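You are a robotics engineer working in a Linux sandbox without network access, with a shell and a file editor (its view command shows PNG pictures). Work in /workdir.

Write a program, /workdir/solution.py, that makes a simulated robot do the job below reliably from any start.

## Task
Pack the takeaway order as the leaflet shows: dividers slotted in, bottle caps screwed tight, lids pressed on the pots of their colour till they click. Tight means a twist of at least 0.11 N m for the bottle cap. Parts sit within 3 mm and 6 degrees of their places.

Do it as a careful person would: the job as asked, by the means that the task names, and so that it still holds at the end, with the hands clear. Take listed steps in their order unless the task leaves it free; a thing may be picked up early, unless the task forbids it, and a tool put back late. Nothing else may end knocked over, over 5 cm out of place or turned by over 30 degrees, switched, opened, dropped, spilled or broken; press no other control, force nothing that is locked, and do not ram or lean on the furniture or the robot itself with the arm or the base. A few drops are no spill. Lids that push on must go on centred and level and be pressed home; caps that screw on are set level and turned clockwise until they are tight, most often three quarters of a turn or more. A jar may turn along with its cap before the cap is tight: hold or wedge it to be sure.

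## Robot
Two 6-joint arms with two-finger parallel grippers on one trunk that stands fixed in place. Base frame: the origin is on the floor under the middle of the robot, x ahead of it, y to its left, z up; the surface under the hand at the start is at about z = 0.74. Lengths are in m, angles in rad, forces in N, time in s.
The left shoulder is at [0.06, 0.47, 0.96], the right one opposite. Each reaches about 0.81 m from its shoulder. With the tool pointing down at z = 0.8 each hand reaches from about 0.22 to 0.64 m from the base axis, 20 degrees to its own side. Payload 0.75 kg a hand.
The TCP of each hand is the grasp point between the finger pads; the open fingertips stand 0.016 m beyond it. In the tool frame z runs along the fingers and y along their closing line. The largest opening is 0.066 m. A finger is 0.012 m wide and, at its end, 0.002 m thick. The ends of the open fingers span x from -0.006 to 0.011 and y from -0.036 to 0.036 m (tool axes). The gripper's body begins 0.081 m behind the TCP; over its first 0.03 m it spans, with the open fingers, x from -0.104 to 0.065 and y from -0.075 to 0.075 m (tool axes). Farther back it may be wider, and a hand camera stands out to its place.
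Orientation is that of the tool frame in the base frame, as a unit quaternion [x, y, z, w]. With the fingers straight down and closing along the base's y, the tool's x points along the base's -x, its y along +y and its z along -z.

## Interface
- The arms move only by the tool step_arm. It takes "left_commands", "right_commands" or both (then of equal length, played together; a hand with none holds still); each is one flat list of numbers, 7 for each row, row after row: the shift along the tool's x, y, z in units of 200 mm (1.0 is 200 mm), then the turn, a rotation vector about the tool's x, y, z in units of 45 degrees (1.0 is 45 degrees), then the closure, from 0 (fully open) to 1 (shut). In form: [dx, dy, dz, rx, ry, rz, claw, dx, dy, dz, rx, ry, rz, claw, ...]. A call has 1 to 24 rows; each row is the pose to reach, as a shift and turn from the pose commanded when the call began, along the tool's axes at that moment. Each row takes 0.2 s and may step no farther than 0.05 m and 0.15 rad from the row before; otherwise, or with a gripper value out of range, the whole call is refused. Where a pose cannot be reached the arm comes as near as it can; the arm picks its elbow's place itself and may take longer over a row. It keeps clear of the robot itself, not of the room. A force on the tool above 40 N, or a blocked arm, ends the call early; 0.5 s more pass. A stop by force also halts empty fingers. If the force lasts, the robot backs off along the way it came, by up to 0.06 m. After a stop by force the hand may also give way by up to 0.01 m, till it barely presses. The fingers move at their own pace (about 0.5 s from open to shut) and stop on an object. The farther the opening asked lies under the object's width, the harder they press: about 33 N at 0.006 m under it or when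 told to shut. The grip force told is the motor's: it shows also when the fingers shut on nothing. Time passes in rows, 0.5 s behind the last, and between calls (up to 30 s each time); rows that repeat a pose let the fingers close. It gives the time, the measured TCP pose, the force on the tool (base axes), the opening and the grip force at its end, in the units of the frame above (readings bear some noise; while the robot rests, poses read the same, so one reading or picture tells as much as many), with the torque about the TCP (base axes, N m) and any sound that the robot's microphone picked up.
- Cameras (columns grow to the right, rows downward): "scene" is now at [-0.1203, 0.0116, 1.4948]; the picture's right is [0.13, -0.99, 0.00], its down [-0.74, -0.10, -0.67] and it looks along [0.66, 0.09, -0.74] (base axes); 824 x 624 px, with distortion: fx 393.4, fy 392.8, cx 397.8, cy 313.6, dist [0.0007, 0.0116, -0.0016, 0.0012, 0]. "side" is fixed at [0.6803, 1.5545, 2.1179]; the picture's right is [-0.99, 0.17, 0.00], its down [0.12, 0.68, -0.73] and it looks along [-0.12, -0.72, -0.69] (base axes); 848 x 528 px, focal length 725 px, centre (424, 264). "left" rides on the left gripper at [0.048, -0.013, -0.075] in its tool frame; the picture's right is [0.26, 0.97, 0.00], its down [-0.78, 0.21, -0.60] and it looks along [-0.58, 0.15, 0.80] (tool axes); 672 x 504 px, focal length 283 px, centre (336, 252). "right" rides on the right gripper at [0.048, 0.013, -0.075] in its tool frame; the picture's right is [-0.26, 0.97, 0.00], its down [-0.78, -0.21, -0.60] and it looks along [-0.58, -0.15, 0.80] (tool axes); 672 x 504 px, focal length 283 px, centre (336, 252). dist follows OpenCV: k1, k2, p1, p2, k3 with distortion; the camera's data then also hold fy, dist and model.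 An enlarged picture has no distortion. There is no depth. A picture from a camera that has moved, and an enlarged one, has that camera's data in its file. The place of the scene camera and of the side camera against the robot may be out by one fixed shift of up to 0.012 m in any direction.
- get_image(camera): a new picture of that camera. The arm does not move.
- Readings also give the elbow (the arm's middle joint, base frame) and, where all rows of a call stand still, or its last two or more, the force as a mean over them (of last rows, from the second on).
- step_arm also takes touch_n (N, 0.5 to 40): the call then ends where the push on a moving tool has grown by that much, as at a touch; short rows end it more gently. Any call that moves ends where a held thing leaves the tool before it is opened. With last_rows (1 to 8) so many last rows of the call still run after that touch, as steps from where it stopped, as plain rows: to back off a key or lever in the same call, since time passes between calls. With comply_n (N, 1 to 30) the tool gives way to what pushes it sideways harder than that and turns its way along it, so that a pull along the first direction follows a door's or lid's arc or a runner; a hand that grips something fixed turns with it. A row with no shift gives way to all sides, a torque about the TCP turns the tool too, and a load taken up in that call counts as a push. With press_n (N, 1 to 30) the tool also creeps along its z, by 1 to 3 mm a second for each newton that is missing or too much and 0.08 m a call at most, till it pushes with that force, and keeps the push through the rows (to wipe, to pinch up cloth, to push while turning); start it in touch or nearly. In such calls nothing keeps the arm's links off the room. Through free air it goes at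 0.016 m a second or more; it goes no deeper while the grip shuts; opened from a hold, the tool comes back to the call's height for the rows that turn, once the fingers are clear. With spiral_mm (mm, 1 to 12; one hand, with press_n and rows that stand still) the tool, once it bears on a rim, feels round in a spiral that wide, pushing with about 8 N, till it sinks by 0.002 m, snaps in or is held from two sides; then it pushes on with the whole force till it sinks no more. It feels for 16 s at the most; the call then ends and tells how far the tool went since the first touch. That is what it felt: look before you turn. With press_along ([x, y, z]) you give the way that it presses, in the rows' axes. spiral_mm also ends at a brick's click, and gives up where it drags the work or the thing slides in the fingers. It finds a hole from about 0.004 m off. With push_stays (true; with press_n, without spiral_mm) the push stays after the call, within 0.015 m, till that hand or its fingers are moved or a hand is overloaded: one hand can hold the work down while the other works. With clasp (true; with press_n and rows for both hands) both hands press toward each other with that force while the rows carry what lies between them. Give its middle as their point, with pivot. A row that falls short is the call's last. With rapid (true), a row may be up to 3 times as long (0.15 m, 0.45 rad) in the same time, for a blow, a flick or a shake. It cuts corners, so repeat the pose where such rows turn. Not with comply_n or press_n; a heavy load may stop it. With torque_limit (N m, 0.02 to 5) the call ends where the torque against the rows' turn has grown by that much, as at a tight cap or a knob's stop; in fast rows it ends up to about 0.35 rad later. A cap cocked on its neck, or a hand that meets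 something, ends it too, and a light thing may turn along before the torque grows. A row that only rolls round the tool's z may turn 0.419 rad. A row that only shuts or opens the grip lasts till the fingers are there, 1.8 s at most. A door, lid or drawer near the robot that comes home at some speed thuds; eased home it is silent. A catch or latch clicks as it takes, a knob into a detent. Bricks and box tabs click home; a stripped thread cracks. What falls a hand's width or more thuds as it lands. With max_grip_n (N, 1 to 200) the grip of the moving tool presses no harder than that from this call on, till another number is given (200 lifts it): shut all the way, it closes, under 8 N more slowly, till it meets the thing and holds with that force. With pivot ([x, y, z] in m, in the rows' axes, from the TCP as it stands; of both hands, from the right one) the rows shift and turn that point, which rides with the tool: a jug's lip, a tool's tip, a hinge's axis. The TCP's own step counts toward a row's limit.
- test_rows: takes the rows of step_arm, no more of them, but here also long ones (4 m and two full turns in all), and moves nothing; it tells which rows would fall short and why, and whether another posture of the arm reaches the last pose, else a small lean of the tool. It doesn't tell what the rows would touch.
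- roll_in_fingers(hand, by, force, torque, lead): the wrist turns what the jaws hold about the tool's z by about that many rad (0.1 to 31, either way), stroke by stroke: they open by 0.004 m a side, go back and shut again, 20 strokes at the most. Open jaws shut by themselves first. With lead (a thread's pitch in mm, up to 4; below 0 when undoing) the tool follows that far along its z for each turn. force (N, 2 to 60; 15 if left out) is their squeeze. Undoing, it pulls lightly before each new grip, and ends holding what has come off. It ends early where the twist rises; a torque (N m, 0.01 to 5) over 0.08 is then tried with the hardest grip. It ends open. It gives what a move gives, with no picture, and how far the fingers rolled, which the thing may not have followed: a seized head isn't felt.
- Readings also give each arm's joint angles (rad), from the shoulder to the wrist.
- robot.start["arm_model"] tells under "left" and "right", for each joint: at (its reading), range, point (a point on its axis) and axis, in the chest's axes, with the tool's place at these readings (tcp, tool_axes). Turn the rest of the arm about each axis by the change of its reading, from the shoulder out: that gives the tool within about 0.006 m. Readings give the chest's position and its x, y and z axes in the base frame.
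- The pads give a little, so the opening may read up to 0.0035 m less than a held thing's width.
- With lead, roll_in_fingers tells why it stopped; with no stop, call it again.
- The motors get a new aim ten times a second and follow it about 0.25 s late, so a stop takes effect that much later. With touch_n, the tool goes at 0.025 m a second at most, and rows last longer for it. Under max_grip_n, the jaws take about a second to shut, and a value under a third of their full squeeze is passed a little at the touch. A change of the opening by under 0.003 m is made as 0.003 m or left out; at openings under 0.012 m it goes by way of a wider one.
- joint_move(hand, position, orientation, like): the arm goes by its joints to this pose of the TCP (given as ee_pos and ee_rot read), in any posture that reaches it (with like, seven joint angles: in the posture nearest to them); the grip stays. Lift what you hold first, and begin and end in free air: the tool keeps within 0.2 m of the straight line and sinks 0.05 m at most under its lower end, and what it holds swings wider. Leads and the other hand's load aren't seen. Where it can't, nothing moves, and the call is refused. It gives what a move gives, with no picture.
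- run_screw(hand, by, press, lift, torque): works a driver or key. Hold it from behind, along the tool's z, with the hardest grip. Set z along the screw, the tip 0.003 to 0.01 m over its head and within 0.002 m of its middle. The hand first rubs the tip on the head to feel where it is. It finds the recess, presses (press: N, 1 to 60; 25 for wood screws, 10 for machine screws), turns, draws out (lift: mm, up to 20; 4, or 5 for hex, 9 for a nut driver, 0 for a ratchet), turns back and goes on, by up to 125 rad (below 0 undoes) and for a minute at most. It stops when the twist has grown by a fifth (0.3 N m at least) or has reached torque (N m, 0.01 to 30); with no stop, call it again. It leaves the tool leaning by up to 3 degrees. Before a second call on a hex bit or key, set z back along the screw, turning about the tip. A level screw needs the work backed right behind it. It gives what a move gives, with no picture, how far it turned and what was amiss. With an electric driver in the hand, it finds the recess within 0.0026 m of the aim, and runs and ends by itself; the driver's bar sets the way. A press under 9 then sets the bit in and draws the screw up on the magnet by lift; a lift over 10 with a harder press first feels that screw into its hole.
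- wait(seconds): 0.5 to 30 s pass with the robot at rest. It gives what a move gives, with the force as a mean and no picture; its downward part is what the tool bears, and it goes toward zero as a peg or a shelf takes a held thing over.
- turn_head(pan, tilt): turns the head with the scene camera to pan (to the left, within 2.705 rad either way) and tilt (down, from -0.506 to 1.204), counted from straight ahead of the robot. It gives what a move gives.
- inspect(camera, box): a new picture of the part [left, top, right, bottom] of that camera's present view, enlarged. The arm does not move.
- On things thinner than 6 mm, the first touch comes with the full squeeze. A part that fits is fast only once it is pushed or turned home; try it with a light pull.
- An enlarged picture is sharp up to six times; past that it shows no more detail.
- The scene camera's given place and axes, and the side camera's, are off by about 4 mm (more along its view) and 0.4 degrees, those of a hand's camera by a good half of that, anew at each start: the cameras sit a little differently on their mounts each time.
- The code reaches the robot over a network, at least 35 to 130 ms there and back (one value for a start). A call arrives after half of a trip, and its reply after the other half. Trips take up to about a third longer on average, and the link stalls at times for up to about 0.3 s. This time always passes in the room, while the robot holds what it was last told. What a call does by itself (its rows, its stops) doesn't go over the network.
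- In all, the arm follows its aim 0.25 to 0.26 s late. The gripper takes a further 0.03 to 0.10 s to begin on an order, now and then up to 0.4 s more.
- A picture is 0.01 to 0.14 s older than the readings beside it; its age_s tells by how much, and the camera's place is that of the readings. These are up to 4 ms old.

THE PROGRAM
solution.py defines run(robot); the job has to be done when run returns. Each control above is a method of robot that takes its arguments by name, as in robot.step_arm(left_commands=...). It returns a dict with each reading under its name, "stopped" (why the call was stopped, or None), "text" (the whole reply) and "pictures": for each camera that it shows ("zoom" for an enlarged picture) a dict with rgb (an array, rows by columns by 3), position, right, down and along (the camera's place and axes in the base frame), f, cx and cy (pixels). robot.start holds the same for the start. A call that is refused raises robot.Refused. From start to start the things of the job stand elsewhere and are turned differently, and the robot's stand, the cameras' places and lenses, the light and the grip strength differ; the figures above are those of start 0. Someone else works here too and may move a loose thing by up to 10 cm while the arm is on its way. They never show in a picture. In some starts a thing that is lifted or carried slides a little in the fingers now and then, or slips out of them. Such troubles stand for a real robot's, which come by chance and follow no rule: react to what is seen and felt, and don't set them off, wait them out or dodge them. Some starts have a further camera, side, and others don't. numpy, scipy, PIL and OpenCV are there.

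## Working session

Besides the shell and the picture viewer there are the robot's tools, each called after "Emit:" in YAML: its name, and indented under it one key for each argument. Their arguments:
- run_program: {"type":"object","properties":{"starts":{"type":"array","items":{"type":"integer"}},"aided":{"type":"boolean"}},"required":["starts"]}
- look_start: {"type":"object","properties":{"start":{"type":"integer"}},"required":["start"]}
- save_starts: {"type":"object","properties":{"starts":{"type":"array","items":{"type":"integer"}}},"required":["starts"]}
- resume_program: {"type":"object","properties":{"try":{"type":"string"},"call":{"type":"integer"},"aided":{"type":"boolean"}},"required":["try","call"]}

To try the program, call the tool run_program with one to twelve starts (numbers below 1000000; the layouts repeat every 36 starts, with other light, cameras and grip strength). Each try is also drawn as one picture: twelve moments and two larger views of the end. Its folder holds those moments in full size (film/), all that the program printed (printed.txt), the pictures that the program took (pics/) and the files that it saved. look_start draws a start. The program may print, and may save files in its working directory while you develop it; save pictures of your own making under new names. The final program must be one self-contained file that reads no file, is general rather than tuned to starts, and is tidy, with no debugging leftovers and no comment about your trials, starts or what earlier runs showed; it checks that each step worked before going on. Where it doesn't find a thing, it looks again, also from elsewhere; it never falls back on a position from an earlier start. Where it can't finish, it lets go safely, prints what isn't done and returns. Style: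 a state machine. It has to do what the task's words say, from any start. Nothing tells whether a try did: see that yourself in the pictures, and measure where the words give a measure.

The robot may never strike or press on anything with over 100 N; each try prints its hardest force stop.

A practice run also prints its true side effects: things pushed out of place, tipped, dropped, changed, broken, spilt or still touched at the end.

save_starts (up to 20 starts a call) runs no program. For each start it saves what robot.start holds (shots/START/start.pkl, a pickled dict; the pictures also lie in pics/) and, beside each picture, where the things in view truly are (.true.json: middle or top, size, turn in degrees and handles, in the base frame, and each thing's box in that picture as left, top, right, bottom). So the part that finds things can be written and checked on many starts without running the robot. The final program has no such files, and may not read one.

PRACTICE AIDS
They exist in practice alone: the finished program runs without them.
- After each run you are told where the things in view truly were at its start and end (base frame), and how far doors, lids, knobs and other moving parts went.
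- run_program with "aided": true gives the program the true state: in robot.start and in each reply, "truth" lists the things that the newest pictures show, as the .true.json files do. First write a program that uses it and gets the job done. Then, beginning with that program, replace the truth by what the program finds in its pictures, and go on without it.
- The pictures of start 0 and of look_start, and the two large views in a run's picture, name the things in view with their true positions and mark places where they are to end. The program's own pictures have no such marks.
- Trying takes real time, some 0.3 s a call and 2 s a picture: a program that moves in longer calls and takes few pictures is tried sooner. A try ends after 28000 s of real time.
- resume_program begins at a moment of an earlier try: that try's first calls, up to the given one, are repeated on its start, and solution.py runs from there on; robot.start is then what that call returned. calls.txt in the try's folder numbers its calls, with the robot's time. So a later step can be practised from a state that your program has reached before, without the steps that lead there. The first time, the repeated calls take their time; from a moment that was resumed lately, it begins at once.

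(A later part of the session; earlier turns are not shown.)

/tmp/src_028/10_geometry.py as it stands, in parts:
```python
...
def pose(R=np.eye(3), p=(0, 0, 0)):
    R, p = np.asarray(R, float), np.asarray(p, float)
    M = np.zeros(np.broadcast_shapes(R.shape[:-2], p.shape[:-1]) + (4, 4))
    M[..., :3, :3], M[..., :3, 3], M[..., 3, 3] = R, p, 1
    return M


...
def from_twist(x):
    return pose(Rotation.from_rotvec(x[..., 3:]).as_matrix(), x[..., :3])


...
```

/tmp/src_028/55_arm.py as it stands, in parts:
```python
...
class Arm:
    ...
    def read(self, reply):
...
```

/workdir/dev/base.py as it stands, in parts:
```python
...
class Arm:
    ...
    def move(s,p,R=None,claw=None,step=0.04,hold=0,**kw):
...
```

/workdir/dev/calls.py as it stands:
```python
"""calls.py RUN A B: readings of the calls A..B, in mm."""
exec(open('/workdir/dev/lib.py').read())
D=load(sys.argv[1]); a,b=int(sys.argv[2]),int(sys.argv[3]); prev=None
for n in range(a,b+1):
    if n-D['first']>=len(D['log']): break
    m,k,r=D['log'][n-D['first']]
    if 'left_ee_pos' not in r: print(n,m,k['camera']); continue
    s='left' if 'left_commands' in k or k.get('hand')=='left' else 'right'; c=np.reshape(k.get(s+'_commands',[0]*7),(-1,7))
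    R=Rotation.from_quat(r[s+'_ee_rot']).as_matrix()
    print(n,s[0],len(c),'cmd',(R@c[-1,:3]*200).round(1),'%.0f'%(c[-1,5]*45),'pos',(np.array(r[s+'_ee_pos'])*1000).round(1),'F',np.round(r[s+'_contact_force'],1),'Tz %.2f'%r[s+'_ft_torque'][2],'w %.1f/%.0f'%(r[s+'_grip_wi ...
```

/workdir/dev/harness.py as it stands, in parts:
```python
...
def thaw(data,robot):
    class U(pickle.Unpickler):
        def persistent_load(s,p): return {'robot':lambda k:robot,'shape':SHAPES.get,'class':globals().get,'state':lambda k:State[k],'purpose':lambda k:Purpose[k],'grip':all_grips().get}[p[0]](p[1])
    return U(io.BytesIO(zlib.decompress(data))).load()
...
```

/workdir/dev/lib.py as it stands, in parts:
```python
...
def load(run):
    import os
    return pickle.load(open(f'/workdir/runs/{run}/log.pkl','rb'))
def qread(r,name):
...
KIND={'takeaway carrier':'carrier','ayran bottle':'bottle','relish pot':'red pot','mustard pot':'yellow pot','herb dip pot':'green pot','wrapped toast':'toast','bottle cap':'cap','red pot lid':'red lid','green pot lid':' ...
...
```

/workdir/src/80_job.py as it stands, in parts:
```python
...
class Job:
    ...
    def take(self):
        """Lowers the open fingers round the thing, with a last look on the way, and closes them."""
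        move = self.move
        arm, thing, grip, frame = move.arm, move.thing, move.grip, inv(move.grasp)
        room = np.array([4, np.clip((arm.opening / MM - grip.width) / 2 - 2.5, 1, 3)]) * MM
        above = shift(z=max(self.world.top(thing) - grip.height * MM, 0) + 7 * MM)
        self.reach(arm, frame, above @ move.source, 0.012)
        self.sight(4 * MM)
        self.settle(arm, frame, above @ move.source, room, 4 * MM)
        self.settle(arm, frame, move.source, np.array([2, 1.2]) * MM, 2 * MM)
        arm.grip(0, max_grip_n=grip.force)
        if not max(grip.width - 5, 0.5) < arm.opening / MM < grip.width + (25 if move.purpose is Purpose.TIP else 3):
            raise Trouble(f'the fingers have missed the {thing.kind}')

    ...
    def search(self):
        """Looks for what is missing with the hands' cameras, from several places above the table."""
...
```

Emit:
run_program:
  starts: [18,19,20,21,22,23,24,25,109,123]
  aided: true

```text
start 18: the program ran to its end; ended at 1415 s after 1004 calls; force stops 0; side effects: none; picture: runs/028_start18/film.png
truly, at the start (base frame, m): takeaway carrier middle [0.402, 0.116, 0.757], turned -88.0 degrees; long divider middle [0.375, -0.219, 0.766], turned -90.0 degrees; short divider middle [0.295, -0.219, 0.766], turned -90.0 degrees; short divider middle [0.335, -0.219, 0.766], turned -90.0 degrees; ayran bottle middle [0.265, 0.171, 0.8], turned 128.0 degrees; ayran bottle middle [0.557, 0.211, 0.8], turned 126.0 degrees; ayran bottle middle [0.268, 0.431, 0.8], turned -164.0 degrees; relish pot middle [0.516, -0.299, 0.766], turned -88.0 degrees; mustard pot middle [0.517, -0.215, 0.766], turned -55.0 degrees; herb dip pot middle [0.556, 0.08, 0.766], turned -99.0 degrees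; wrapped toast middle [0.453, 0.365, 0.78], turned 122.0 degrees; wrapped toast middle [0.266, 0.305, 0.78], turned -79.0 degrees; bottle cap middle [0.535, 0.355, 0.747], turned 94.0 degrees; bottle cap middle [0.352, 0.488, 0.747], turned -138.0 degrees; bottle cap middle [0.363, 0.578, 0.747], turned -13.0 degrees; red pot lid middle [0.546, -0.077, 0.745], turned -43.0 degrees
truly, at the end (base frame, m): takeaway carrier middle [0.403, 0.117, 0.757], turned -90.0 degrees; long divider middle [0.403, 0.118, 0.762], turned 90.0 degrees; short divider middle [0.403, 0.15, 0.762], turned 0.0 degrees; short divider middle [0.403, 0.086, 0.762], turned -180.0 degrees; ayran bottle middle [0.23, 0.133, 0.766], turned -51.0 degrees; ayran bottle middle [0.437, 0.183, 0.803], turned 92.0 degrees; ayran bottle middle [0.434, 0.052, 0.803], turned 115.0 degrees; relish pot middle [0.371, 0.182, 0.769], turned -140.0 degrees; mustard pot middle [0.37, 0.118, 0.769], turned -33.0 degrees; herb dip pot middle [0.371, 0.052, 0.769], turned -109.0 degrees; wrapped toast middle [0.402, 0.0, 0.783], turned 180.0 degrees; wrapped toast middle [0.403, 0.235, 0.783], turned -1.0 degrees; bottle cap middle [0.535, 0.355, 0.747], turned 94.0 degrees; bottle cap middle [0.437, 0.183, 0.859], turned -1.0 degrees; bottle cap middle [0.434, 0.052, 0.859], turned 135.0 degrees; red pot lid middle [0.371, 0.182, 0.793], turned -41.0 degrees
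carry: stopped in row 13 (left hand): the held thing left the tool; the commanded pose is now the measured one
choose: no hand can get at the bottle
choose: no hand can get at the bottle
choose: no hand can get at the bottle
choose: no hand can get at the bottle
approach: the red pot is not where it was
Not done: a bottle is not in; a cap is not in.
true lr1.0 sr0.5 sr1.5 tt1.0 tt1.0 be1.8 be1.5 cp1.8/z-5 cp1.5/z-5 rt0.5 yt1.1 gt0.5 rd0.5
calls 1004 clock 1412.2 done 15

start 19: the program ran to its end; ended at 1177 s after 873 calls; force stops 0; side effects: none; picture: runs/028_start19/film.png
truly, at the start (base frame, m): takeaway carrier middle [0.36, 0.129, 0.757], turned -8.0 degrees; long divider middle [0.316, -0.098, 0.766], turned -93.0 degrees; short divider middle [0.237, -0.094, 0.766], turned -93.0 degrees; short divider middle [0.277, -0.096, 0.766], turned -93.0 degrees; ayran bottle middle [0.581, 0.32, 0.8], turned -165.0 degrees; ayran bottle middle [0.249, 0.367, 0.8], turned -4.0 degrees; ayran bottle middle [0.386, 0.41, 0.8], turned 3.0 degrees; relish pot middle [0.597, -0.066, 0.766], turned -86.0 degrees; mustard pot middle [0.487, -0.329, 0.766], turned 13.0 degrees; herb dip pot middle [0.66, -0.158, 0.766], turned -116.0 degrees; wrapped toast middle [0.288, 0.602, 0.78], turned -152.0 degrees; wrapped toast middle [0.393, 0.67, 0.78], turned 99.0 degrees; bottle cap middle [0.381, 0.256, 0.747], turned 27.0 degrees; bottle cap middle [0.271, 0.281, 0.747], turned -30.0 degrees; bottle cap middle [0.491, 0.606, 0.747], turned 142.0 degrees; red pot lid middle [0.496, -0.212, 0.745], turned 31.0 degrees
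truly, at the end (base frame, m): takeaway carrier middle [0.359, 0.135, 0.757], turned -9.0 degrees; long divider middle [0.358, 0.135, 0.762], turned -9.0 degrees; short divider middle [0.39, 0.13, 0.762], turned -98.0 degrees; short divider middle [0.326, 0.14, 0.762], turned -99.0 degrees; ayran bottle middle [0.428, 0.157, 0.803], turned 130.0 degrees; ayran bottle middle [0.364, 0.168, 0.803], turned -46.0 degrees; ayran bottle middle [0.3, 0.176, 0.803], turned -47.0 degrees; relish pot middle [0.289, 0.113, 0.769], turned 4.0 degrees; mustard pot middle [0.354, 0.101, 0.769], turned 22.0 degrees; herb dip pot middle [0.417, 0.092, 0.769], turned -103.0 degrees; wrapped toast middle [0.474, 0.117, 0.783], turned 81.0 degrees; wrapped toast middle [0.244, 0.153, 0.783], turned -99.0 degrees; bottle cap middle [0.364, 0.168, 0.859], turned 104.0 degrees; bottle cap middle [0.3, 0.176, 0.859], turned 109.0 degrees; bottle cap middle [0.428, 0.157, 0.859], turned -130.0 degrees; red pot lid middle [0.289, 0.113, 0.793], turned 6.0 degrees
carry: stopped in row 2 (right hand): the held thing left the tool; the commanded pose is now the measured one
approach: the yellow pot is not where it was
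The order is packed.
true lr1.0 sr0.9 sr1.1 tt0.6 tt0.6 be1.3 be0.9 be0.3 cp1.3/z-5 cp0.9/z-5 cp0.3/z-5 rt0.7 yt1.9 gt1.3 rd0.7
calls 873 clock 1174.4 done 17

start 20: the program ran to its end; ended at 1204 s after 900 calls; force stops 0; side effects: none; picture: runs/028_start20/film.png
truly, at the start (base frame, m): takeaway carrier middle [0.454, 0.182, 0.757], turned -1.0 degrees; long divider middle [0.322, -0.2, 0.766], turned -85.0 degrees; short divider middle [0.242, -0.207, 0.766], turned -85.0 degrees; short divider middle [0.282, -0.203, 0.766], turned -85.0 degrees; ayran bottle middle [0.326, 0.587, 0.8], turned -4.0 degrees; ayran bottle middle [0.316, 0.378, 0.8], turned -89.0 degrees; ayran bottle middle [0.611, 0.532, 0.8], turned 155.0 degrees; relish pot middle [0.478, -0.11, 0.766], turned -173.0 degrees; mustard pot middle [0.387, 0.044, 0.766], turned 83.0 degrees; herb dip pot middle [0.488, 0.027, 0.766], turned -121.0 degrees; wrapped toast middle [0.3, 0.003, 0.78], turned 109.0 degrees; wrapped toast middle [0.312, 0.464, 0.78], turned -7.0 degrees; bottle cap middle [0.394, 0.314, 0.747], turned 104.0 degrees; bottle cap middle [0.48, 0.313, 0.747], turned -47.0 degrees; bottle cap middle [0.504, 0.463, 0.747], turned 102.0 degrees; red pot lid middle [0.641, -0.403, 0.745], turned 146.0 degrees
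truly, at the end (base frame, m): takeaway carrier middle [0.454, 0.189, 0.757], turned -1.0 degrees; long divider middle [0.454, 0.189, 0.762], turned -1.0 degrees; short divider middle [0.487, 0.188, 0.762], turned -91.0 degrees; short divider middle [0.422, 0.19, 0.762], turned -90.0 degrees; ayran bottle middle [0.39, 0.222, 0.803], turned -83.0 degrees; ayran bottle middle [0.521, 0.22, 0.803], turned -113.0 degrees; ayran bottle middle [0.454, 0.222, 0.803], turned 102.0 degrees; relish pot middle [0.388, 0.158, 0.769], turned -121.0 degrees; mustard pot middle [0.453, 0.156, 0.769], turned 129.0 degrees; herb dip pot middle [0.517, 0.155, 0.769], turned -31.0 degrees; wrapped toast middle [0.571, 0.187, 0.783], turned 89.0 degrees; wrapped toast middle [0.337, 0.191, 0.783], turned -91.0 degrees; bottle cap middle [0.454, 0.222, 0.859], turned -160.0 degrees; bottle cap middle [0.39, 0.222, 0.859], turned 1.0 degrees; bottle cap middle [0.521, 0.22, 0.859], turned -105.0 degrees; red pot lid middle [0.388, 0.158, 0.794], turned 114.0 degrees
approach: the yellow lid is not where it was
The order is packed.
true lr0.0 sr0.7 sr0.7 tt0.0 tt0.0 be0.8 be0.8 be1.5 cp0.8/z-5 cp0.8/z-5 cp1.5/z-5 rt0.6 yt0.7 gt1.5 rd0.6
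calls 900 clock 1200.3 done 17

start 21: the program ran to its end; ended at 1109 s after 812 calls; force stops 0; side effects: none; picture: runs/028_start21/film.png
truly, at the start (base frame, m): takeaway carrier middle [0.423, 0.3, 0.757], turned 90.0 degrees; long divider middle [0.314, -0.144, 0.766], turned -97.0 degrees; short divider middle [0.235, -0.134, 0.766], turned -97.0 degrees; short divider middle [0.275, -0.139, 0.766], turned -97.0 degrees; ayran bottle middle [0.54, 0.221, 0.8], turned 9.0 degrees; ayran bottle middle [0.589, 0.526, 0.8], turned -151.0 degrees; ayran bottle middle [0.575, 0.406, 0.8], turned -20.0 degrees; relish pot middle [0.512, -0.125, 0.766], turned -143.0 degrees; mustard pot middle [0.313, 0.053, 0.766], turned 72.0 degrees; herb dip pot middle [0.415, -0.06, 0.766], turned -90.0 degrees; wrapped toast middle [0.454, 0.677, 0.78], turned -88.0 degrees; wrapped toast middle [0.342, 0.529, 0.78], turned -98.0 degrees; bottle cap middle [0.274, 0.246, 0.747], turned 91.0 degrees; bottle cap middle [0.269, 0.709, 0.747], turned -34.0 degrees; bottle cap middle [0.504, 0.52, 0.747], turned 119.0 degrees; red pot lid middle [0.544, 0.103, 0.745], turned -104.0 degrees
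truly, at the end (base frame, m): takeaway carrier middle [0.415, 0.299, 0.757], turned 90.0 degrees; long divider middle [0.415, 0.299, 0.762], turned -90.0 degrees; short divider middle [0.415, 0.266, 0.762], turned 0.0 degrees; short divider middle [0.415, 0.331, 0.762], turned 0.0 degrees; ayran bottle middle [0.383, 0.364, 0.803], turned -63.0 degrees; ayran bottle middle [0.384, 0.234, 0.803], turned 120.0 degrees; ayran bottle middle [0.383, 0.3, 0.803], turned -114.0 degrees; relish pot middle [0.448, 0.235, 0.769], turned 76.0 degrees; mustard pot middle [0.448, 0.299, 0.769], turned -178.0 degrees; herb dip pot middle [0.447, 0.364, 0.769], turned 76.0 degrees; wrapped toast middle [0.416, 0.182, 0.783], turned -180.0 degrees; wrapped toast middle [0.415, 0.416, 0.783], turned -180.0 degrees; bottle cap middle [0.383, 0.364, 0.859], turned -109.0 degrees; bottle cap middle [0.383, 0.3, 0.859], turned 29.0 degrees; bottle cap middle [0.384, 0.234, 0.859], turned -128.0 degrees; red pot lid middle [0.448, 0.235, 0.794], turned 158.0 degrees
The order is packed.
true lr0.0 sr0.5 sr0.5 tt1.0 tt0.0 be1.5 be1.1 be0.5 cp1.5/z-5 cp1.1/z-5 cp0.5/z-5 rt1.1 yt0.5 gt0.5 rd1.1
calls 812 clock 1106.4 done 17

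start 22: the program ran to its end; ended at 1315 s after 935 calls; force stops 0; side effects: none; picture: runs/028_start22/film.png
truly, at the start (base frame, m): takeaway carrier middle [0.32, 0.091, 0.757], turned -91.0 degrees; long divider middle [0.32, -0.244, 0.766], turned -90.0 degrees; short divider middle [0.24, -0.245, 0.766], turned -90.0 degrees; short divider middle [0.28, -0.244, 0.766], turned -90.0 degrees; ayran bottle middle [0.457, 0.144, 0.8], turned 166.0 degrees; ayran bottle middle [0.517, 0.013, 0.8], turned -18.0 degrees; ayran bottle middle [0.547, 0.229, 0.8], turned 14.0 degrees; relish pot middle [0.408, -0.119, 0.766], turned 128.0 degrees; mustard pot middle [0.514, -0.096, 0.766], turned 169.0 degrees; herb dip pot middle [0.417, -0.409, 0.766], turned 88.0 degrees; wrapped toast middle [0.442, 0.297, 0.78], turned 25.0 degrees; wrapped toast middle [0.578, 0.338, 0.78], turned 180.0 degrees; bottle cap middle [0.32, 0.517, 0.747], turned -176.0 degrees; bottle cap middle [0.251, 0.275, 0.747], turned -67.0 degrees; bottle cap middle [0.471, 0.399, 0.747], turned -124.0 degrees; red pot lid middle [0.392, -0.271, 0.745], turned 59.0 degrees
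truly, at the end (base frame, m): takeaway carrier middle [0.314, 0.092, 0.757], turned -92.0 degrees; long divider middle [0.314, 0.092, 0.762], turned -92.0 degrees; short divider middle [0.312, 0.059, 0.762], turned 178.0 degrees; short divider middle [0.315, 0.125, 0.762], turned -2.0 degrees; ayran bottle middle [0.284, 0.159, 0.803], turned 12.0 degrees; ayran bottle middle [0.279, 0.028, 0.803], turned -99.0 degrees; ayran bottle middle [0.282, 0.094, 0.803], turned -95.0 degrees; relish pot middle [0.344, 0.027, 0.769], turned 34.0 degrees; mustard pot middle [0.346, 0.091, 0.769], turned -115.0 degrees; herb dip pot middle [0.348, 0.157, 0.769], turned 33.0 degrees; wrapped toast middle [0.318, 0.209, 0.783], turned -2.0 degrees; wrapped toast middle [0.308, -0.025, 0.783], turned 178.0 degrees; bottle cap middle [0.282, 0.094, 0.859], turned -149.0 degrees; bottle cap middle [0.284, 0.159, 0.859], turned -121.0 degrees; bottle cap middle [0.279, 0.028, 0.859], turned -40.0 degrees; red pot lid middle [0.344, 0.027, 0.793], turned 72.0 degrees
The order is packed.
true lr0.0 sr1.0 sr0.5 tt1.9 tt0.1 be0.3 be1.0 be0.9 cp0.3/z-5 cp1.0/z-5 cp0.9/z-5 rt1.1 yt0.5 gt1.4 rd1.1
calls 935 clock 1312.5 done 17

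start 23: the program ran to its end; ended at 1304 s after 1085 calls; force stops 0; side effects: none; picture: runs/028_start23/film.png
truly, at the start (base frame, m): takeaway carrier middle [0.454, 0.143, 0.757], turned -88.0 degrees; long divider middle [0.33, -0.045, 0.766], turned -93.0 degrees; short divider middle [0.251, -0.042, 0.766], turned -93.0 degrees; short divider middle [0.291, -0.044, 0.766], turned -93.0 degrees; ayran bottle middle [0.255, 0.089, 0.8], turned 85.0 degrees; ayran bottle middle [0.39, 0.592, 0.8], turned -150.0 degrees; ayran bottle middle [0.662, 0.417, 0.8], turned 21.0 degrees; relish pot middle [0.486, -0.339, 0.766], turned -173.0 degrees; mustard pot middle [0.596, 0.104, 0.766], turned -152.0 degrees; herb dip pot middle [0.427, -0.209, 0.766], turned -174.0 degrees; wrapped toast middle [0.451, 0.356, 0.78], turned 43.0 degrees; wrapped toast middle [0.682, 0.515, 0.78], turned 163.0 degrees; bottle cap middle [0.554, 0.36, 0.747], turned -76.0 degrees; bottle cap middle [0.326, 0.357, 0.747], turned 163.0 degrees; bottle cap middle [0.312, 0.51, 0.747], turned 147.0 degrees; red pot lid middle [0.52, -0.127, 0.745], turned 59.0 degrees
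truly, at the end (base frame, m): takeaway carrier middle [0.456, 0.141, 0.757], turned -90.0 degrees; long divider middle [0.456, 0.142, 0.762], turned -90.0 degrees; short divider middle [0.456, 0.174, 0.762], turned 0.0 degrees; short divider middle [0.456, 0.109, 0.762], turned 0.0 degrees; ayran bottle middle [0.489, 0.141, 0.803], turned 86.0 degrees; ayran bottle middle [0.488, 0.075, 0.803], turned 92.0 degrees; ayran bottle middle [0.489, 0.206, 0.803], turned -37.0 degrees; relish pot middle [0.424, 0.208, 0.769], turned -29.0 degrees; mustard pot middle [0.423, 0.141, 0.769], turned -147.0 degrees; herb dip pot middle [0.424, 0.076, 0.769], turned -130.0 degrees; wrapped toast middle [0.456, 0.257, 0.783], turned 0.0 degrees; wrapped toast middle [0.455, 0.024, 0.783], turned 180.0 degrees; bottle cap middle [0.489, 0.206, 0.859], turned 83.0 degrees; bottle cap middle [0.488, 0.075, 0.859], turned -119.0 degrees; bottle cap middle [0.489, 0.141, 0.859], turned -127.0 degrees; red pot lid middle [0.424, 0.208, 0.793], turned -168.0 degrees
The order is packed.
true lr1.0 sr0.5 sr0.5 tt1.0 tt1.0 be0.5 be0.5 be1.1 cp0.5/z-5 cp0.5/z-5 cp1.1/z-5 rt2.1 yt0.5 gt0.5 rd2.1
calls 1085 clock 1301.6 done 17

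start 24: the program ran to its end; ended at 1263 s after 939 calls; force stops 0; side effects: none; picture: runs/028_start24/film.png
truly, at the start (base frame, m): takeaway carrier middle [0.468, 0.241, 0.757], turned 11.0 degrees; long divider middle [0.328, -0.223, 0.766], turned -98.0 degrees; short divider middle [0.249, -0.212, 0.766], turned -98.0 degrees; short divider middle [0.289, -0.217, 0.766], turned -98.0 degrees; ayran bottle middle [0.443, 0.047, 0.8], turned -157.0 degrees; ayran bottle middle [0.723, 0.369, 0.8], turned -28.0 degrees; ayran bottle middle [0.577, 0.53, 0.8], turned -50.0 degrees; relish pot middle [0.588, -0.29, 0.766], turned -57.0 degrees; mustard pot middle [0.444, -0.063, 0.766], turned 125.0 degrees; herb dip pot middle [0.501, -0.297, 0.766], turned 86.0 degrees; wrapped toast middle [0.415, 0.414, 0.78], turned -154.0 degrees; wrapped toast middle [0.272, 0.444, 0.78], turned -33.0 degrees; bottle cap middle [0.392, 0.511, 0.747], turned 125.0 degrees; bottle cap middle [0.505, 0.628, 0.747], turned -87.0 degrees; bottle cap middle [0.267, 0.193, 0.747], turned 130.0 degrees; red pot lid middle [0.547, 0.025, 0.745], turned 86.0 degrees
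truly, at the end (base frame, m): takeaway carrier middle [0.461, 0.244, 0.757], turned 11.0 degrees; long divider middle [0.461, 0.244, 0.762], turned -169.0 degrees; short divider middle [0.43, 0.238, 0.762], turned -79.0 degrees; short divider middle [0.493, 0.251, 0.762], turned -79.0 degrees; ayran bottle middle [0.456, 0.276, 0.803], turned -138.0 degrees; ayran bottle middle [0.519, 0.288, 0.803], turned -14.0 degrees; ayran bottle middle [0.392, 0.264, 0.803], turned -89.0 degrees; relish pot middle [0.403, 0.2, 0.769], turned 79.0 degrees; mustard pot middle [0.466, 0.213, 0.769], turned -126.0 degrees; herb dip pot middle [0.531, 0.226, 0.769], turned 67.0 degrees; wrapped toast middle [0.346, 0.222, 0.783], turned 101.0 degrees; wrapped toast middle [0.575, 0.267, 0.783], turned -79.0 degrees; bottle cap middle [0.456, 0.276, 0.859], turned -94.0 degrees; bottle cap middle [0.392, 0.264, 0.859], turned 32.0 degrees; bottle cap middle [0.519, 0.288, 0.859], turned -12.0 degrees; red pot lid middle [0.403, 0.2, 0.793], turned -91.0 degrees
The order is packed.
true lr0.0 sr0.9 sr0.8 tt0.4 tt1.1 be1.1 be1.2 be0.5 cp1.1/z-5 cp1.2/z-5 cp0.5/z-5 rt0.5 yt1.5 gt1.5 rd0.5
calls 939 clock 1260.7 done 17

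start 25: the program ran to its end; ended at 1232 s after 895 calls; force stops 0; side effects: none; picture: runs/028_start25/film.png
truly, at the start (base frame, m): takeaway carrier middle [0.455, 0.142, 0.757], turned -93.0 degrees; long divider middle [0.326, -0.124, 0.766], turned -103.0 degrees; short divider middle [0.249, -0.105, 0.766], turned -103.0 degrees; short divider middle [0.287, -0.115, 0.766], turned -103.0 degrees; ayran bottle middle [0.282, 0.465, 0.8], turned -43.0 degrees; ayran bottle middle [0.487, 0.416, 0.8], turned 177.0 degrees; ayran bottle middle [0.577, 0.568, 0.8], turned -126.0 degrees; relish pot middle [0.591, -0.311, 0.766], turned 146.0 degrees; mustard pot middle [0.582, 0.168, 0.766], turned 20.0 degrees; herb dip pot middle [0.664, -0.098, 0.766], turned -106.0 degrees; wrapped toast middle [0.292, 0.26, 0.78], turned -89.0 degrees; wrapped toast middle [0.392, 0.534, 0.78], turned 96.0 degrees; bottle cap middle [0.396, 0.333, 0.747], turned 163.0 degrees; bottle cap middle [0.431, 0.66, 0.747], turned -97.0 degrees; bottle cap middle [0.413, 0.415, 0.747], turned -73.0 degrees; red pot lid middle [0.465, -0.238, 0.745], turned -171.0 degrees
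truly, at the end (base frame, m): takeaway carrier middle [0.445, 0.145, 0.757], turned -92.0 degrees; long divider middle [0.444, 0.146, 0.762], turned -92.0 degrees; short divider middle [0.443, 0.114, 0.762], turned 0.0 degrees; short divider middle [0.446, 0.178, 0.762], turned -2.0 degrees; ayran bottle middle [0.474, 0.08, 0.803], turned -166.0 degrees; ayran bottle middle [0.48, 0.21, 0.803], turned 108.0 degrees; ayran bottle middle [0.477, 0.145, 0.803], turned 144.0 degrees; relish pot middle [0.414, 0.211, 0.769], turned -75.0 degrees; mustard pot middle [0.412, 0.148, 0.769], turned 39.0 degrees; herb dip pot middle [0.409, 0.081, 0.769], turned -81.0 degrees; wrapped toast middle [0.439, 0.029, 0.783], turned -2.0 degrees; wrapped toast middle [0.449, 0.263, 0.783], turned -2.0 degrees; bottle cap middle [0.48, 0.21, 0.859], turned -19.0 degrees; bottle cap middle [0.474, 0.08, 0.859], turned -49.0 degrees; bottle cap middle [0.477, 0.145, 0.859], turned 63.0 degrees; red pot lid middle [0.414, 0.211, 0.793], turned 166.0 degrees
grip: stopped in row 3 (right hand): the held thing left the tool; the commanded pose is now the measured one
The order is packed.
true lr1.4 sr0.5 sr1.7/y2 tt1.1 tt2.1 be1.2 be1.2 be1.6 cp1.2/z-5 cp1.2/z-5 cp1.6/z-5 rt0.8 yt1.9 gt1.3 rd0.8
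calls 895 clock 1229.1 done 17

start 109: the program ran to its end; ended at 1274 s after 900 calls; force stops 0; side effects: none; picture: runs/028_start109/film.png
truly, at the start (base frame, m): takeaway carrier middle [0.436, 0.111, 0.757], turned 68.0 degrees; long divider middle [0.456, -0.25, 0.766], turned -81.0 degrees; short divider middle [0.377, -0.262, 0.766], turned -81.0 degrees; short divider middle [0.417, -0.256, 0.766], turned -81.0 degrees; ayran bottle middle [0.646, 0.246, 0.8], turned 55.0 degrees; ayran bottle middle [0.685, 0.366, 0.8], turned -28.0 degrees; ayran bottle middle [0.572, 0.547, 0.8], turned -49.0 degrees; relish pot middle [0.648, -0.111, 0.766], turned 118.0 degrees; mustard pot middle [0.674, -0.354, 0.766], turned 179.0 degrees; herb dip pot middle [0.533, -0.097, 0.766], turned 132.0 degrees; wrapped toast middle [0.542, 0.39, 0.78], turned -94.0 degrees; wrapped toast middle [0.386, 0.367, 0.78], turned -8.0 degrees; bottle cap middle [0.475, 0.443, 0.747], turned 112.0 degrees; bottle cap middle [0.308, 0.442, 0.747], turned 19.0 degrees; bottle cap middle [0.372, 0.5, 0.747], turned -167.0 degrees; red pot lid middle [0.548, -0.265, 0.745], turned -163.0 degrees
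truly, at the end (base frame, m): takeaway carrier middle [0.427, 0.119, 0.757], turned 67.0 degrees; long divider middle [0.427, 0.12, 0.762], turned -113.0 degrees; short divider middle [0.439, 0.15, 0.762], turned 158.0 degrees; short divider middle [0.414, 0.09, 0.762], turned 159.0 degrees; ayran bottle middle [0.483, 0.167, 0.803], turned -17.0 degrees; ayran bottle middle [0.456, 0.107, 0.803], turned -134.0 degrees; ayran bottle middle [0.433, 0.046, 0.803], turned 168.0 degrees; relish pot middle [0.423, 0.193, 0.769], turned 67.0 degrees; mustard pot middle [0.396, 0.132, 0.769], turned -162.0 degrees; herb dip pot middle [0.371, 0.073, 0.769], turned 140.0 degrees; wrapped toast middle [0.471, 0.227, 0.783], turned -23.0 degrees; wrapped toast middle [0.382, 0.011, 0.783], turned -23.0 degrees; bottle cap middle [0.433, 0.046, 0.859], turned -179.0 degrees; bottle cap middle [0.483, 0.167, 0.859], turned 166.0 degrees; bottle cap middle [0.456, 0.107, 0.859], turned -21.0 degrees; red pot lid middle [0.423, 0.193, 0.793], turned -30.0 degrees
The order is packed.
true lr1.0 sr1.3 sr1.0/y2 tt1.7 tt0.8 be1.1 be1.2 be1.6 cp1.1/z-5 cp1.2/z-5 cp1.6/z-5 rt1.6 yt1.1 gt1.3 rd1.6
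calls 900 clock 1271.2 done 17

start 123: the program ran to its end; ended at 1528 s after 1236 calls; force stops 0; side effects: none; picture: runs/028_start123/film.png
truly, at the start (base frame, m): takeaway carrier middle [0.476, -0.064, 0.757], turned 179.0 degrees; long divider middle [0.391, -0.296, 0.766], turned -95.0 degrees; short divider middle [0.311, -0.289, 0.766], turned -95.0 degrees; short divider middle [0.351, -0.292, 0.766], turned -95.0 degrees; ayran bottle middle [0.578, 0.365, 0.8], turned 121.0 degrees; ayran bottle middle [0.644, 0.114, 0.8], turned 126.0 degrees; ayran bottle middle [0.48, 0.325, 0.8], turned -171.0 degrees; relish pot middle [0.557, -0.402, 0.766], turned 105.0 degrees; mustard pot middle [0.566, -0.224, 0.766], turned -103.0 degrees; herb dip pot middle [0.599, -0.302, 0.766], turned -90.0 degrees; wrapped toast middle [0.342, 0.218, 0.78], turned -16.0 degrees; wrapped toast middle [0.331, 0.438, 0.78], turned 42.0 degrees; bottle cap middle [0.564, 0.236, 0.747], turned 34.0 degrees; bottle cap middle [0.604, 0.526, 0.747], turned -3.0 degrees; bottle cap middle [0.461, 0.468, 0.747], turned -37.0 degrees; red pot lid middle [0.485, -0.206, 0.745], turned -80.0 degrees
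truly, at the end (base frame, m): takeaway carrier middle [0.474, -0.075, 0.757], turned 179.0 degrees; long divider middle [0.474, -0.075, 0.762], turned 179.0 degrees; short divider middle [0.506, -0.076, 0.762], turned 92.0 degrees; short divider middle [0.442, -0.074, 0.762], turned -91.0 degrees; ayran bottle middle [0.54, -0.043, 0.803], turned 89.0 degrees; ayran bottle middle [0.411, -0.04, 0.803], turned 136.0 degrees; ayran bottle middle [0.476, -0.042, 0.803], turned 91.0 degrees; relish pot middle [0.407, -0.106, 0.769], turned 105.0 degrees; mustard pot middle [0.473, -0.106, 0.769], turned -69.0 degrees; herb dip pot middle [0.538, -0.108, 0.769], turned -65.0 degrees; wrapped toast middle [0.591, -0.078, 0.783], turned -91.0 degrees; wrapped toast middle [0.357, -0.073, 0.783], turned -92.0 degrees; bottle cap middle [0.54, -0.043, 0.859], turned 94.0 degrees; bottle cap middle [0.476, -0.042, 0.859], turned 95.0 degrees; bottle cap middle [0.411, -0.04, 0.859], turned 49.0 degrees; red pot lid middle [0.407, -0.106, 0.793], turned -118.0 degrees
approach: the bottle is not where it was
approach: the bottle is not where it was
approach: the bottle is not where it was
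approach: the bottle is not where it was
approach: the bottle is not where it was
approach: the bottle is not where it was
approach: the red pot is not where it was
carry: stopped in row 5 (right hand): the held thing left the tool; the commanded pose is now the measured one
The order is packed.
true lr0.0 sr0.7 sr0.7/y3 tt0.0 tt1.0 be2.0 be1.5 be0.8 cp2.0/z-5 cp1.5/z-5 cp0.8/z-5 rt1.5 yt1.6 gt0.8 rd1.5
calls 1236 clock 1525.1 done 17
```

```bash
cd /workdir; grep -n -B6 -A6 -m1 TROUBLE runs/028_start18/notes.txt | cut -c1-160; echo; grep -n -B3 -A5 TROUBLE runs/028_start123/notes.txt | cut -c1-160 | head -70
```

```text
45- 211  295.7 SET toast err [-0.5  0.2 -0.  -0.2  0.2 -0.2] fit 64/116
46- 213  298.5 RELEASE toast  fit 64/116
47- 214  298.5 CHECK toast err [-2.1  0.6  0.5  0.5  1.3 -0.3] fit 122/130
48- 214  298.5 CHOOSE bottle BRING left span 0 cost 0.3 lean 8 off 0 
49- 218  304.9 APPROACH bottle  fit 157/190
50- 224  311.6 GRIP bottle open 53.4 inhand [-0.5 -0.1  1.2 -0.2  0.   0. ] fit 107/146
51: 225  316.2 TROUBLE
52- 225  316.2 CARRY bottle err [ -4.5  -1.2 101.6  -0.5   0.6   0. ] fit 107/146
53- 228  319.4 RECOVER bottle  fit 107/146
54- 239  326.0 SURVEY bottle  fit 5/56
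55- 265  374.6 SEARCH bottle 
56- 265  374.6 ARRANGE bottle 
57- 265  374.6 CHOOSE bottle BRING left span 0 cost 3.7 lean 8 off 0 

56- 261  293.4 RELEASE toast  fit 70/103
57- 262  293.4 CHECK toast err [-0.6  0.   0.4 -0.2  0.5 -0.1] fit 95/98
58- 262  293.4 CHOOSE bottle BRING left span 0 cost 4.4 lean 43 off 0 
59: 265  299.5 TROUBLE
60- 265  299.5 APPROACH bottle 
61- 267  301.6 RECOVER bottle 
62- 275  308.1 SURVEY bottle  fit 44/70
63- 275  308.1 ARRANGE bottle  fit 44/70
64- 275  308.1 CHOOSE bottle BRING left span 0 cost 4.7 lean 43 off 0 
65: 278  319.9 TROUBLE
66- 278  319.9 APPROACH bottle 
67- 280  321.7 RECOVER bottle 
68- 288  328.2 SURVEY bottle  fit 45/70
69- 288  328.2 ARRANGE bottle  fit 45/70
70- 288  328.2 CHOOSE bottle BRING left span 0 cost 4.9 lean 43 off 0 
71: 291  339.3 TROUBLE
72- 291  339.3 APPROACH bottle 
73- 293  341.0 RECOVER bottle 
74- 301  347.6 SURVEY bottle  fit 48/72
75- 301  347.6 ARRANGE bottle  fit 48/72
76- 301  347.6 CHOOSE bottle BRING left span 0 cost 5.0 lean 43 off 0 
77: 304  358.8 TROUBLE
78- 304  358.8 APPROACH bottle 
79- 306  360.9 RECOVER bottle 
80- 314  367.5 SURVEY bottle  fit 44/70
81- 314  367.5 ARRANGE bottle  fit 44/70
82- 314  367.5 CHOOSE bottle BRING left span 0 cost 4.8 lean 43 off 0 
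83: 317  377.4 TROUBLE
84- 317  377.4 APPROACH bottle  fit 11/16
85- 319  379.1 RECOVER bottle  fit 11/16
86- 327  385.7 SURVEY bottle  fit 47/70
87- 327  385.7 ARRANGE bottle  fit 47/70
88- 327  385.7 CHOOSE bottle BRING left span 0 cost 5.7 lean 43 off 0 
--
100- 382  454.1 RELEASE bottle  fit 83/130
101- 383  454.1 CHECK bottle err [ 0.8  0.5 -0.  -0.1 -0.1 -0. ] fit 78/105
102- 383  454.1 CHOOSE bottle BRING left span 0 cost 3.3 lean 36 off 0 
103: 386  459.1 TROUBLE
104- 386  459.1 APPROACH bottle  fit 11/21
105- 388  460.8 RECOVER bottle  fit 11/21
106- 396  467.3 SURVEY bottle  fit 41/61
107- 396  467.3 ARRANGE bottle  fit 41/61
108- 396  467.3 CHOOSE bottle BRING left span 0 cost 3.5 lean 36 off 0 
--
248- 943 1182.6 RELEASE green pot  fit 110/123
249- 944 1182.6 CHECK green pot err [ 0.2  1.7  0.   0.2  0.2 -0. ] fit 73/93
250- 944 1182.6 CHOOSE red pot BRING right span 0 cost 2.1 lean 15 off 0 
251: 947 1189.4 TROUBLE
252- 947 1189.4 APPROACH red pot 
253- 949 1191.6 RECOVER red pot 
254- 956 1196.8 SURVEY red pot  fit 58/59
255- 956 1196.8 ARRANGE red pot  fit 58/59
256- 956 1196.8 CHOOSE red pot BRING right span 0 cost 2.3 lean 15 off 0 
--
263- 986 1238.1 CHOOSE yellow pot BRING right span 0 cost 1.8 lean 15 off 0 
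264- 991 1245.8 APPROACH yellow pot  fit 130/130
265- 999 1252.5 GRIP yellow pot open 50.4 inhand [ 0.5 -0.1  0.6 -0.  -0.4  0. ] fit 112/124
266:1000 1255.2 TROUBLE
267-1000 1255.2 CARRY yellow pot err [  -6.4 -104.3   96.7   -0.2    0.2  -14. ] fit 112/124
268-1003 1257.7 RECOVER yellow pot  fit 112/124
269-1010 1263.1 SURVEY yellow pot  fit 27/37
270-1010 1263.1 ARRANGE yellow pot  fit 27/37
271-1010 1263.1 CHOOSE yellow pot BRING right span 0 cost 1.9 lean 15 off 0 
```

View /workdir/runs/028_start18/film.png

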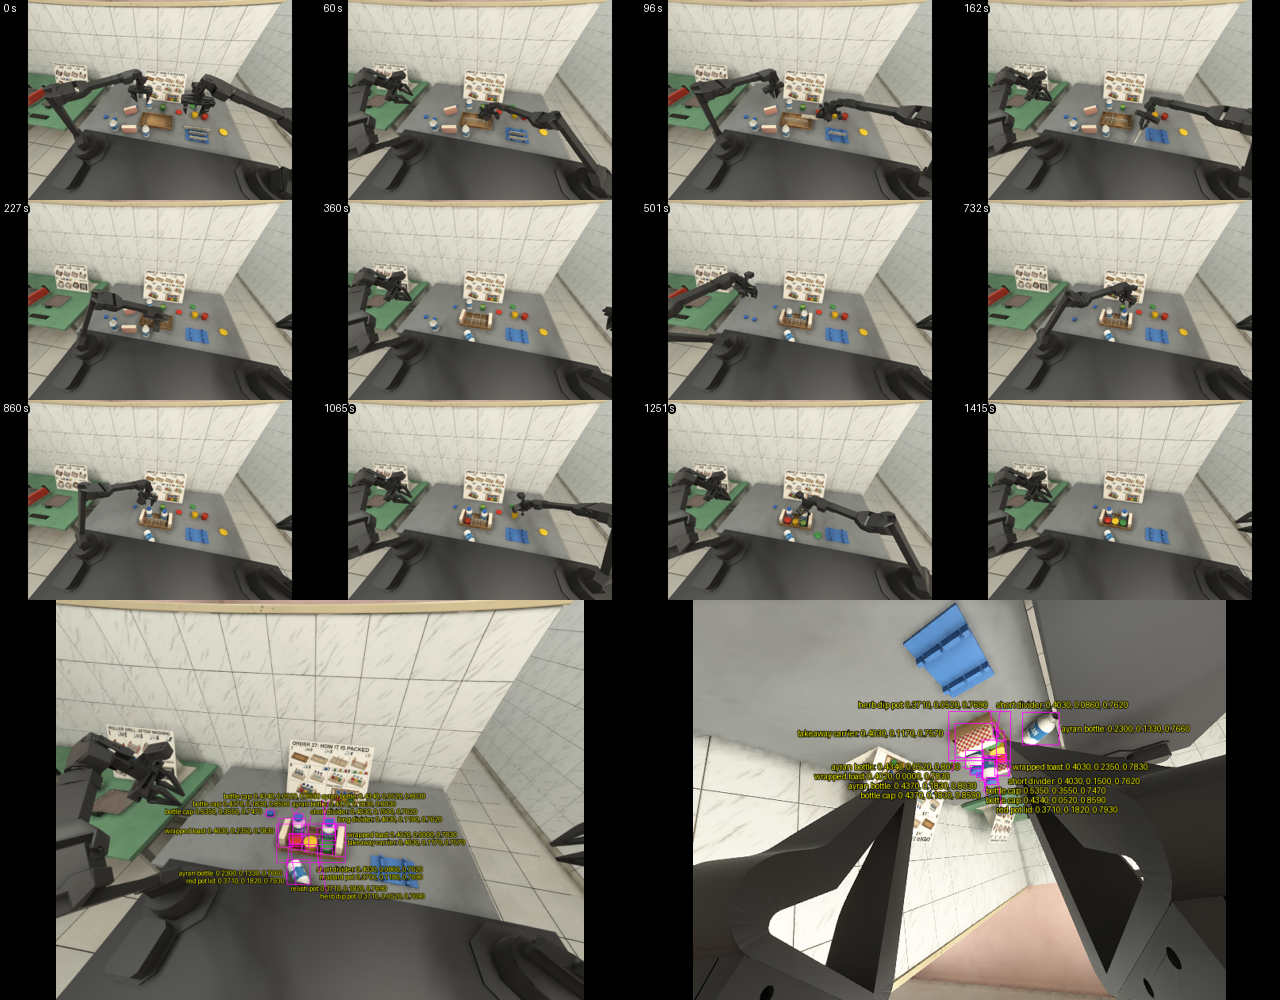

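```bash
cd /workdir; python3 dev/calls.py 028_start18 215 229 | cut -c1-190; cat > /tmp/t1.py <<'E'
exec(open('/workdir/dev/lib.py').read())
import os
for run in sorted(os.listdir('runs')):
    if run[:3] not in sys.argv[1:] or not os.path.exists(f'runs/{run}/log.pkl'): continue
    if 'left the' not in open(f'runs/{run}/printed.txt').read(): continue
    D=load(run); L=D['log']; f=D['first']
    for i,(m,k,r) in enumerate(L):
        if r.get('stopped') and 'held thing left' in r['stopped']:
            nm='left' if 'left_commands' in k else 'right'; rows=np.array(k[nm+'_commands']).reshape(-1,7)
            j=max(x for x in range(i) if nm+'_ee_pos' in L[x][2]); p=L[j][2]
            g=max(x for x in range(i) if 'max_grip_n' in L[x][1])
            M0=pose(Rotation.from_quat(p[nm+'_ee_rot']).as_matrix(),p[nm+'_ee_pos']); row=int(re.search(r'row (\d+)',r['stopped'])[1])
            P=np.array([(M0@from_twist(x[:6]*np.repeat([.2,np.pi/4],3)))[:3,3] for x in rows])*1e3
            job=thaw([x for x in D['marks'] if x[0]<i+f][-1][2],None); t=job.move.thing
            nxt=[x for x in L[i:] if x[2].get('truth') and x[1].get('camera')=='scene']
            T=[(np.array(u['centre'])*1e3,u['tilt']) for u in nxt[0][2]['truth'] if KIND.get(u['name'],u['name'])==t.kind] if nxt else []
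            gp=np.array(L[g][2][nm+'_ee_pos'])*1e3
            T=sorted(T,key=lambda u:norm(u[0][:2]-P[row-1][:2]))[:1 if t.kind!='bottle' else 3]
            print(run,i+f,t.kind,'F',L[g][1]['max_grip_n'],'row %d/%d'%(row,len(rows)),'grip',gp.round(),'from',(M0[:3,3]*1e3).round(),'cmd',P[row-1].round(),'at',(np.array(r[nm+'_ee_pos'])*1e3).round(),'dt %.1f'%(r['clock']-L[g][2]['clock']),'->',[(list(a.astype(int)),b) for a,b in T])
E
export OMP_NUM_THREADS=1 OPENBLAS_NUM_THREADS=1; python3 /tmp/t1.py 020 021 022 023 025 026 027 028 | sed 's/np.int64//g' | cut -c1-300
```

```text
215 l 13 cmd [-136.9   77.5   24.1] 53 pos [269.9 176.8 910.4] F [  7.9 -10.2  -0.8] Tz 0.04 w 65.6/0   
216 get_image left
217 l 2 cmd [ -0.4   2.8 -32.4] -0 pos [269.3 177.8 885.4] F [ 1.2 -1.1  5.7] Tz -0.04 w 65.6/0   
218 get_image left
219 l 1 cmd [ 0.1 -0.5 -3.9] -0 pos [269.5 177.5 880.8] F [ 0.  -2.   5.4] Tz -0.03 w 65.6/0   
220 get_image left
221 l 9 cmd [ -0.6  -0.9 -63.6] 0 pos [269.7 176.6 816.8] F [ 1.9 -2.   5.2] Tz -0.05 w 65.6/0   
222 l 1 cmd [ 0. -0.  0.] -0 pos [269.5 176.3 816.6] F [-4.1  5.6  5.1] Tz -0.03 w 53.4/22  {'max_grip_n': 25} 
223 l 3 cmd [ 3.2 -5.4 42.5] -0 pos [268.2 178.7 845.3] F [ -1.   -0.1 -11.5] Tz -0.05 w 53.4/22   
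224 get_image left
225 l 13 cmd [ 174.2 -113.    60.9] -2 pos [436.4  59.5 920.7] F [ 10.4 -11.3   2.9] Tz -0.04 w 16.3/0 stopped in row 13 (left hand): the held thing left the tool; the commanded pose is now 
226 l 1 cmd [-0.  0.  0.] 0 pos [435.1  60.6 920.8] F [-6.7  8.3 -3.4] Tz -0.04 w 0.0/0   
227 l 1 cmd [-0.  0. -0.] -0 pos [435.2  60.5 920.9] F [-7.1  7.8 -3.2] Tz 0.04 w 0.0/0   
228 l 1 cmd [-0. -0. -0.] 0 pos [434.4  61.3 919.6] F [-4.7  5.3 -2.3] Tz 0.01 w 8.0/0   
229 l 24 cmd [-86.1 478.2 -35.4] 12 pos [ 261.3  482.9 1090.9] F [6.8 3.  4.3] Tz 0.19 w 8.0/0   
022_start12 134 toast F 5 row 3/3 grip [320. 531. 808.] from [320. 531. 808.] cmd [325. 534. 848.] at [320. 533. 842.] dt 2.6 -> [([(319), (537), (780)], 0)]
022_start8 198 toast F 5 row 3/3 grip [761. 355. 807.] from [761. 355. 807.] cmd [766. 353. 861.] at [760. 353. 835.] dt 1.8 -> [([(780), (372), (780)], 0)]
022_start8 219 toast F 5 row 3/3 grip [764. 359. 808.] from [764. 359. 808.] cmd [769. 358. 862.] at [764. 359. 835.] dt 1.6 -> [([(782), (372), (780)], 0)]
022_start8 241 toast F 5 row 3/3 grip [771. 369. 810.] from [771. 369. 810.] cmd [775. 368. 860.] at [771. 369. 836.] dt 1.4 -> [([(784), (372), (780)], 0)]
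022_start8 263 toast F 5 row 3/3 grip [768. 352. 810.] from [768. 352. 810.] cmd [771. 352. 860.] at [767. 352. 835.] dt 1.9 -> [([(797), (368), (780)], 0)]
023_start8 199 toast F 5 row 9/15 grip [766. 354. 812.] from [766. 354. 812.] cmd [737. 364. 803.] at [741. 361. 800.] dt 2.7 -> [([(787), (370), (780)], 0)]
023_start8 244 toast F 5 row 7/17 grip [777. 360. 813.] from [777. 360. 813.] cmd [757. 370. 802.] at [756. 367. 797.] dt 2.7 -> [([(752), (382), (754)], 90)]
026_start41 580 green pot F 12 row 7/24 grip [ 343. -394.  792.] from [ 345. -396.  824.] cmd [ 372. -346.  915.] at [ 367. -357.  896.] dt 4.0 -> [([(348), (-364), (766)], 0)]
026_start42 931 red pot F 12 row 3/3 grip [ 420. -345.  793.] from [ 420. -345.  793.] cmd [ 425. -341.  836.] at [ 419. -343.  826.] dt 2.7 -> [([(415), (-341), (766)], 0)]
026_start50 601 yellow pot F 12 row 6/20 grip [572. -87. 792.] from [570. -89. 850.] cmd [524. -48. 919.] at [543. -59. 910.] dt 5.0 -> [([(554), (-90), (766)], 0)]
027_start73 243 toast F 5 row 7/17 grip [542. 384. 807.] from [540. 384. 836.] cmd [521. 312. 937.] at [526. 327. 920.] dt 4.5 -> [([(532), (381), (780)], 0)]
027_start73 947 yellow lid F 12 row 24/24 grip [ 565. -288.  760.] from [ 565. -288.  790.] cmd [387. 120. 814.] at [390. 118. 823.] dt 16.2 -> []
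027_start76 755 red pot F 12 row 3/3 grip [ 637. -403.  794.] from [ 637. -403.  794.] cmd [ 643. -403.  844.] at [ 638. -403.  828.] dt 2.2 -> [([(637), (-416), (766)], 0)]
027_start76 756 red pot F 12 row 1/1 grip [ 637. -403.  794.] from [ 638. -403.  828.] cmd [ 638. -403.  828.] at [ 637. -403.  828.] dt 2.8 -> [([(637), (-416), (766)], 0)]
027_start89 778 red pot F 12 row 3/3 grip [ 650. -375.  792.] from [ 650. -375.  792.] cmd [ 650. -375.  834.] at [ 648. -375.  818.] dt 1.8 -> [([(653), (-375), (766)], 0)]
028_start123 1000 yellow pot F 12 row 5/10 grip [ 565. -222.  797.] from [ 563. -223.  822.] cmd [ 531. -175.  909.] at [ 540. -183.  896.] dt 3.8 -> [([(548), (-202), (766)], 0)]
028_start18 225 bottle F 25 row 13/13 grip [270. 176. 817.] from [268. 179. 845.] cmd [439.  61. 907.] at [436.  60. 921.] dt 5.8 -> [([(557), (211), (800)], 0), ([(230), (133), (766)], 90), ([(268), (431), (800)], 0)]
028_start19 629 red pot F 12 row 2/22 grip [594. -68. 798.] from [591. -68. 822.] cmd [587. -65. 829.] at [591. -68. 827.] dt 3.5 -> [([(599), (-79), (766)], 0)]
028_start25 613 green pot F 12 row 3/3 grip [ 660. -108.  793.] from [ 660. -108.  793.] cmd [ 665. -106.  847.] at [ 659. -109.  820.] dt 1.9 -> [([(662), (-97), (766)], 0)]
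```

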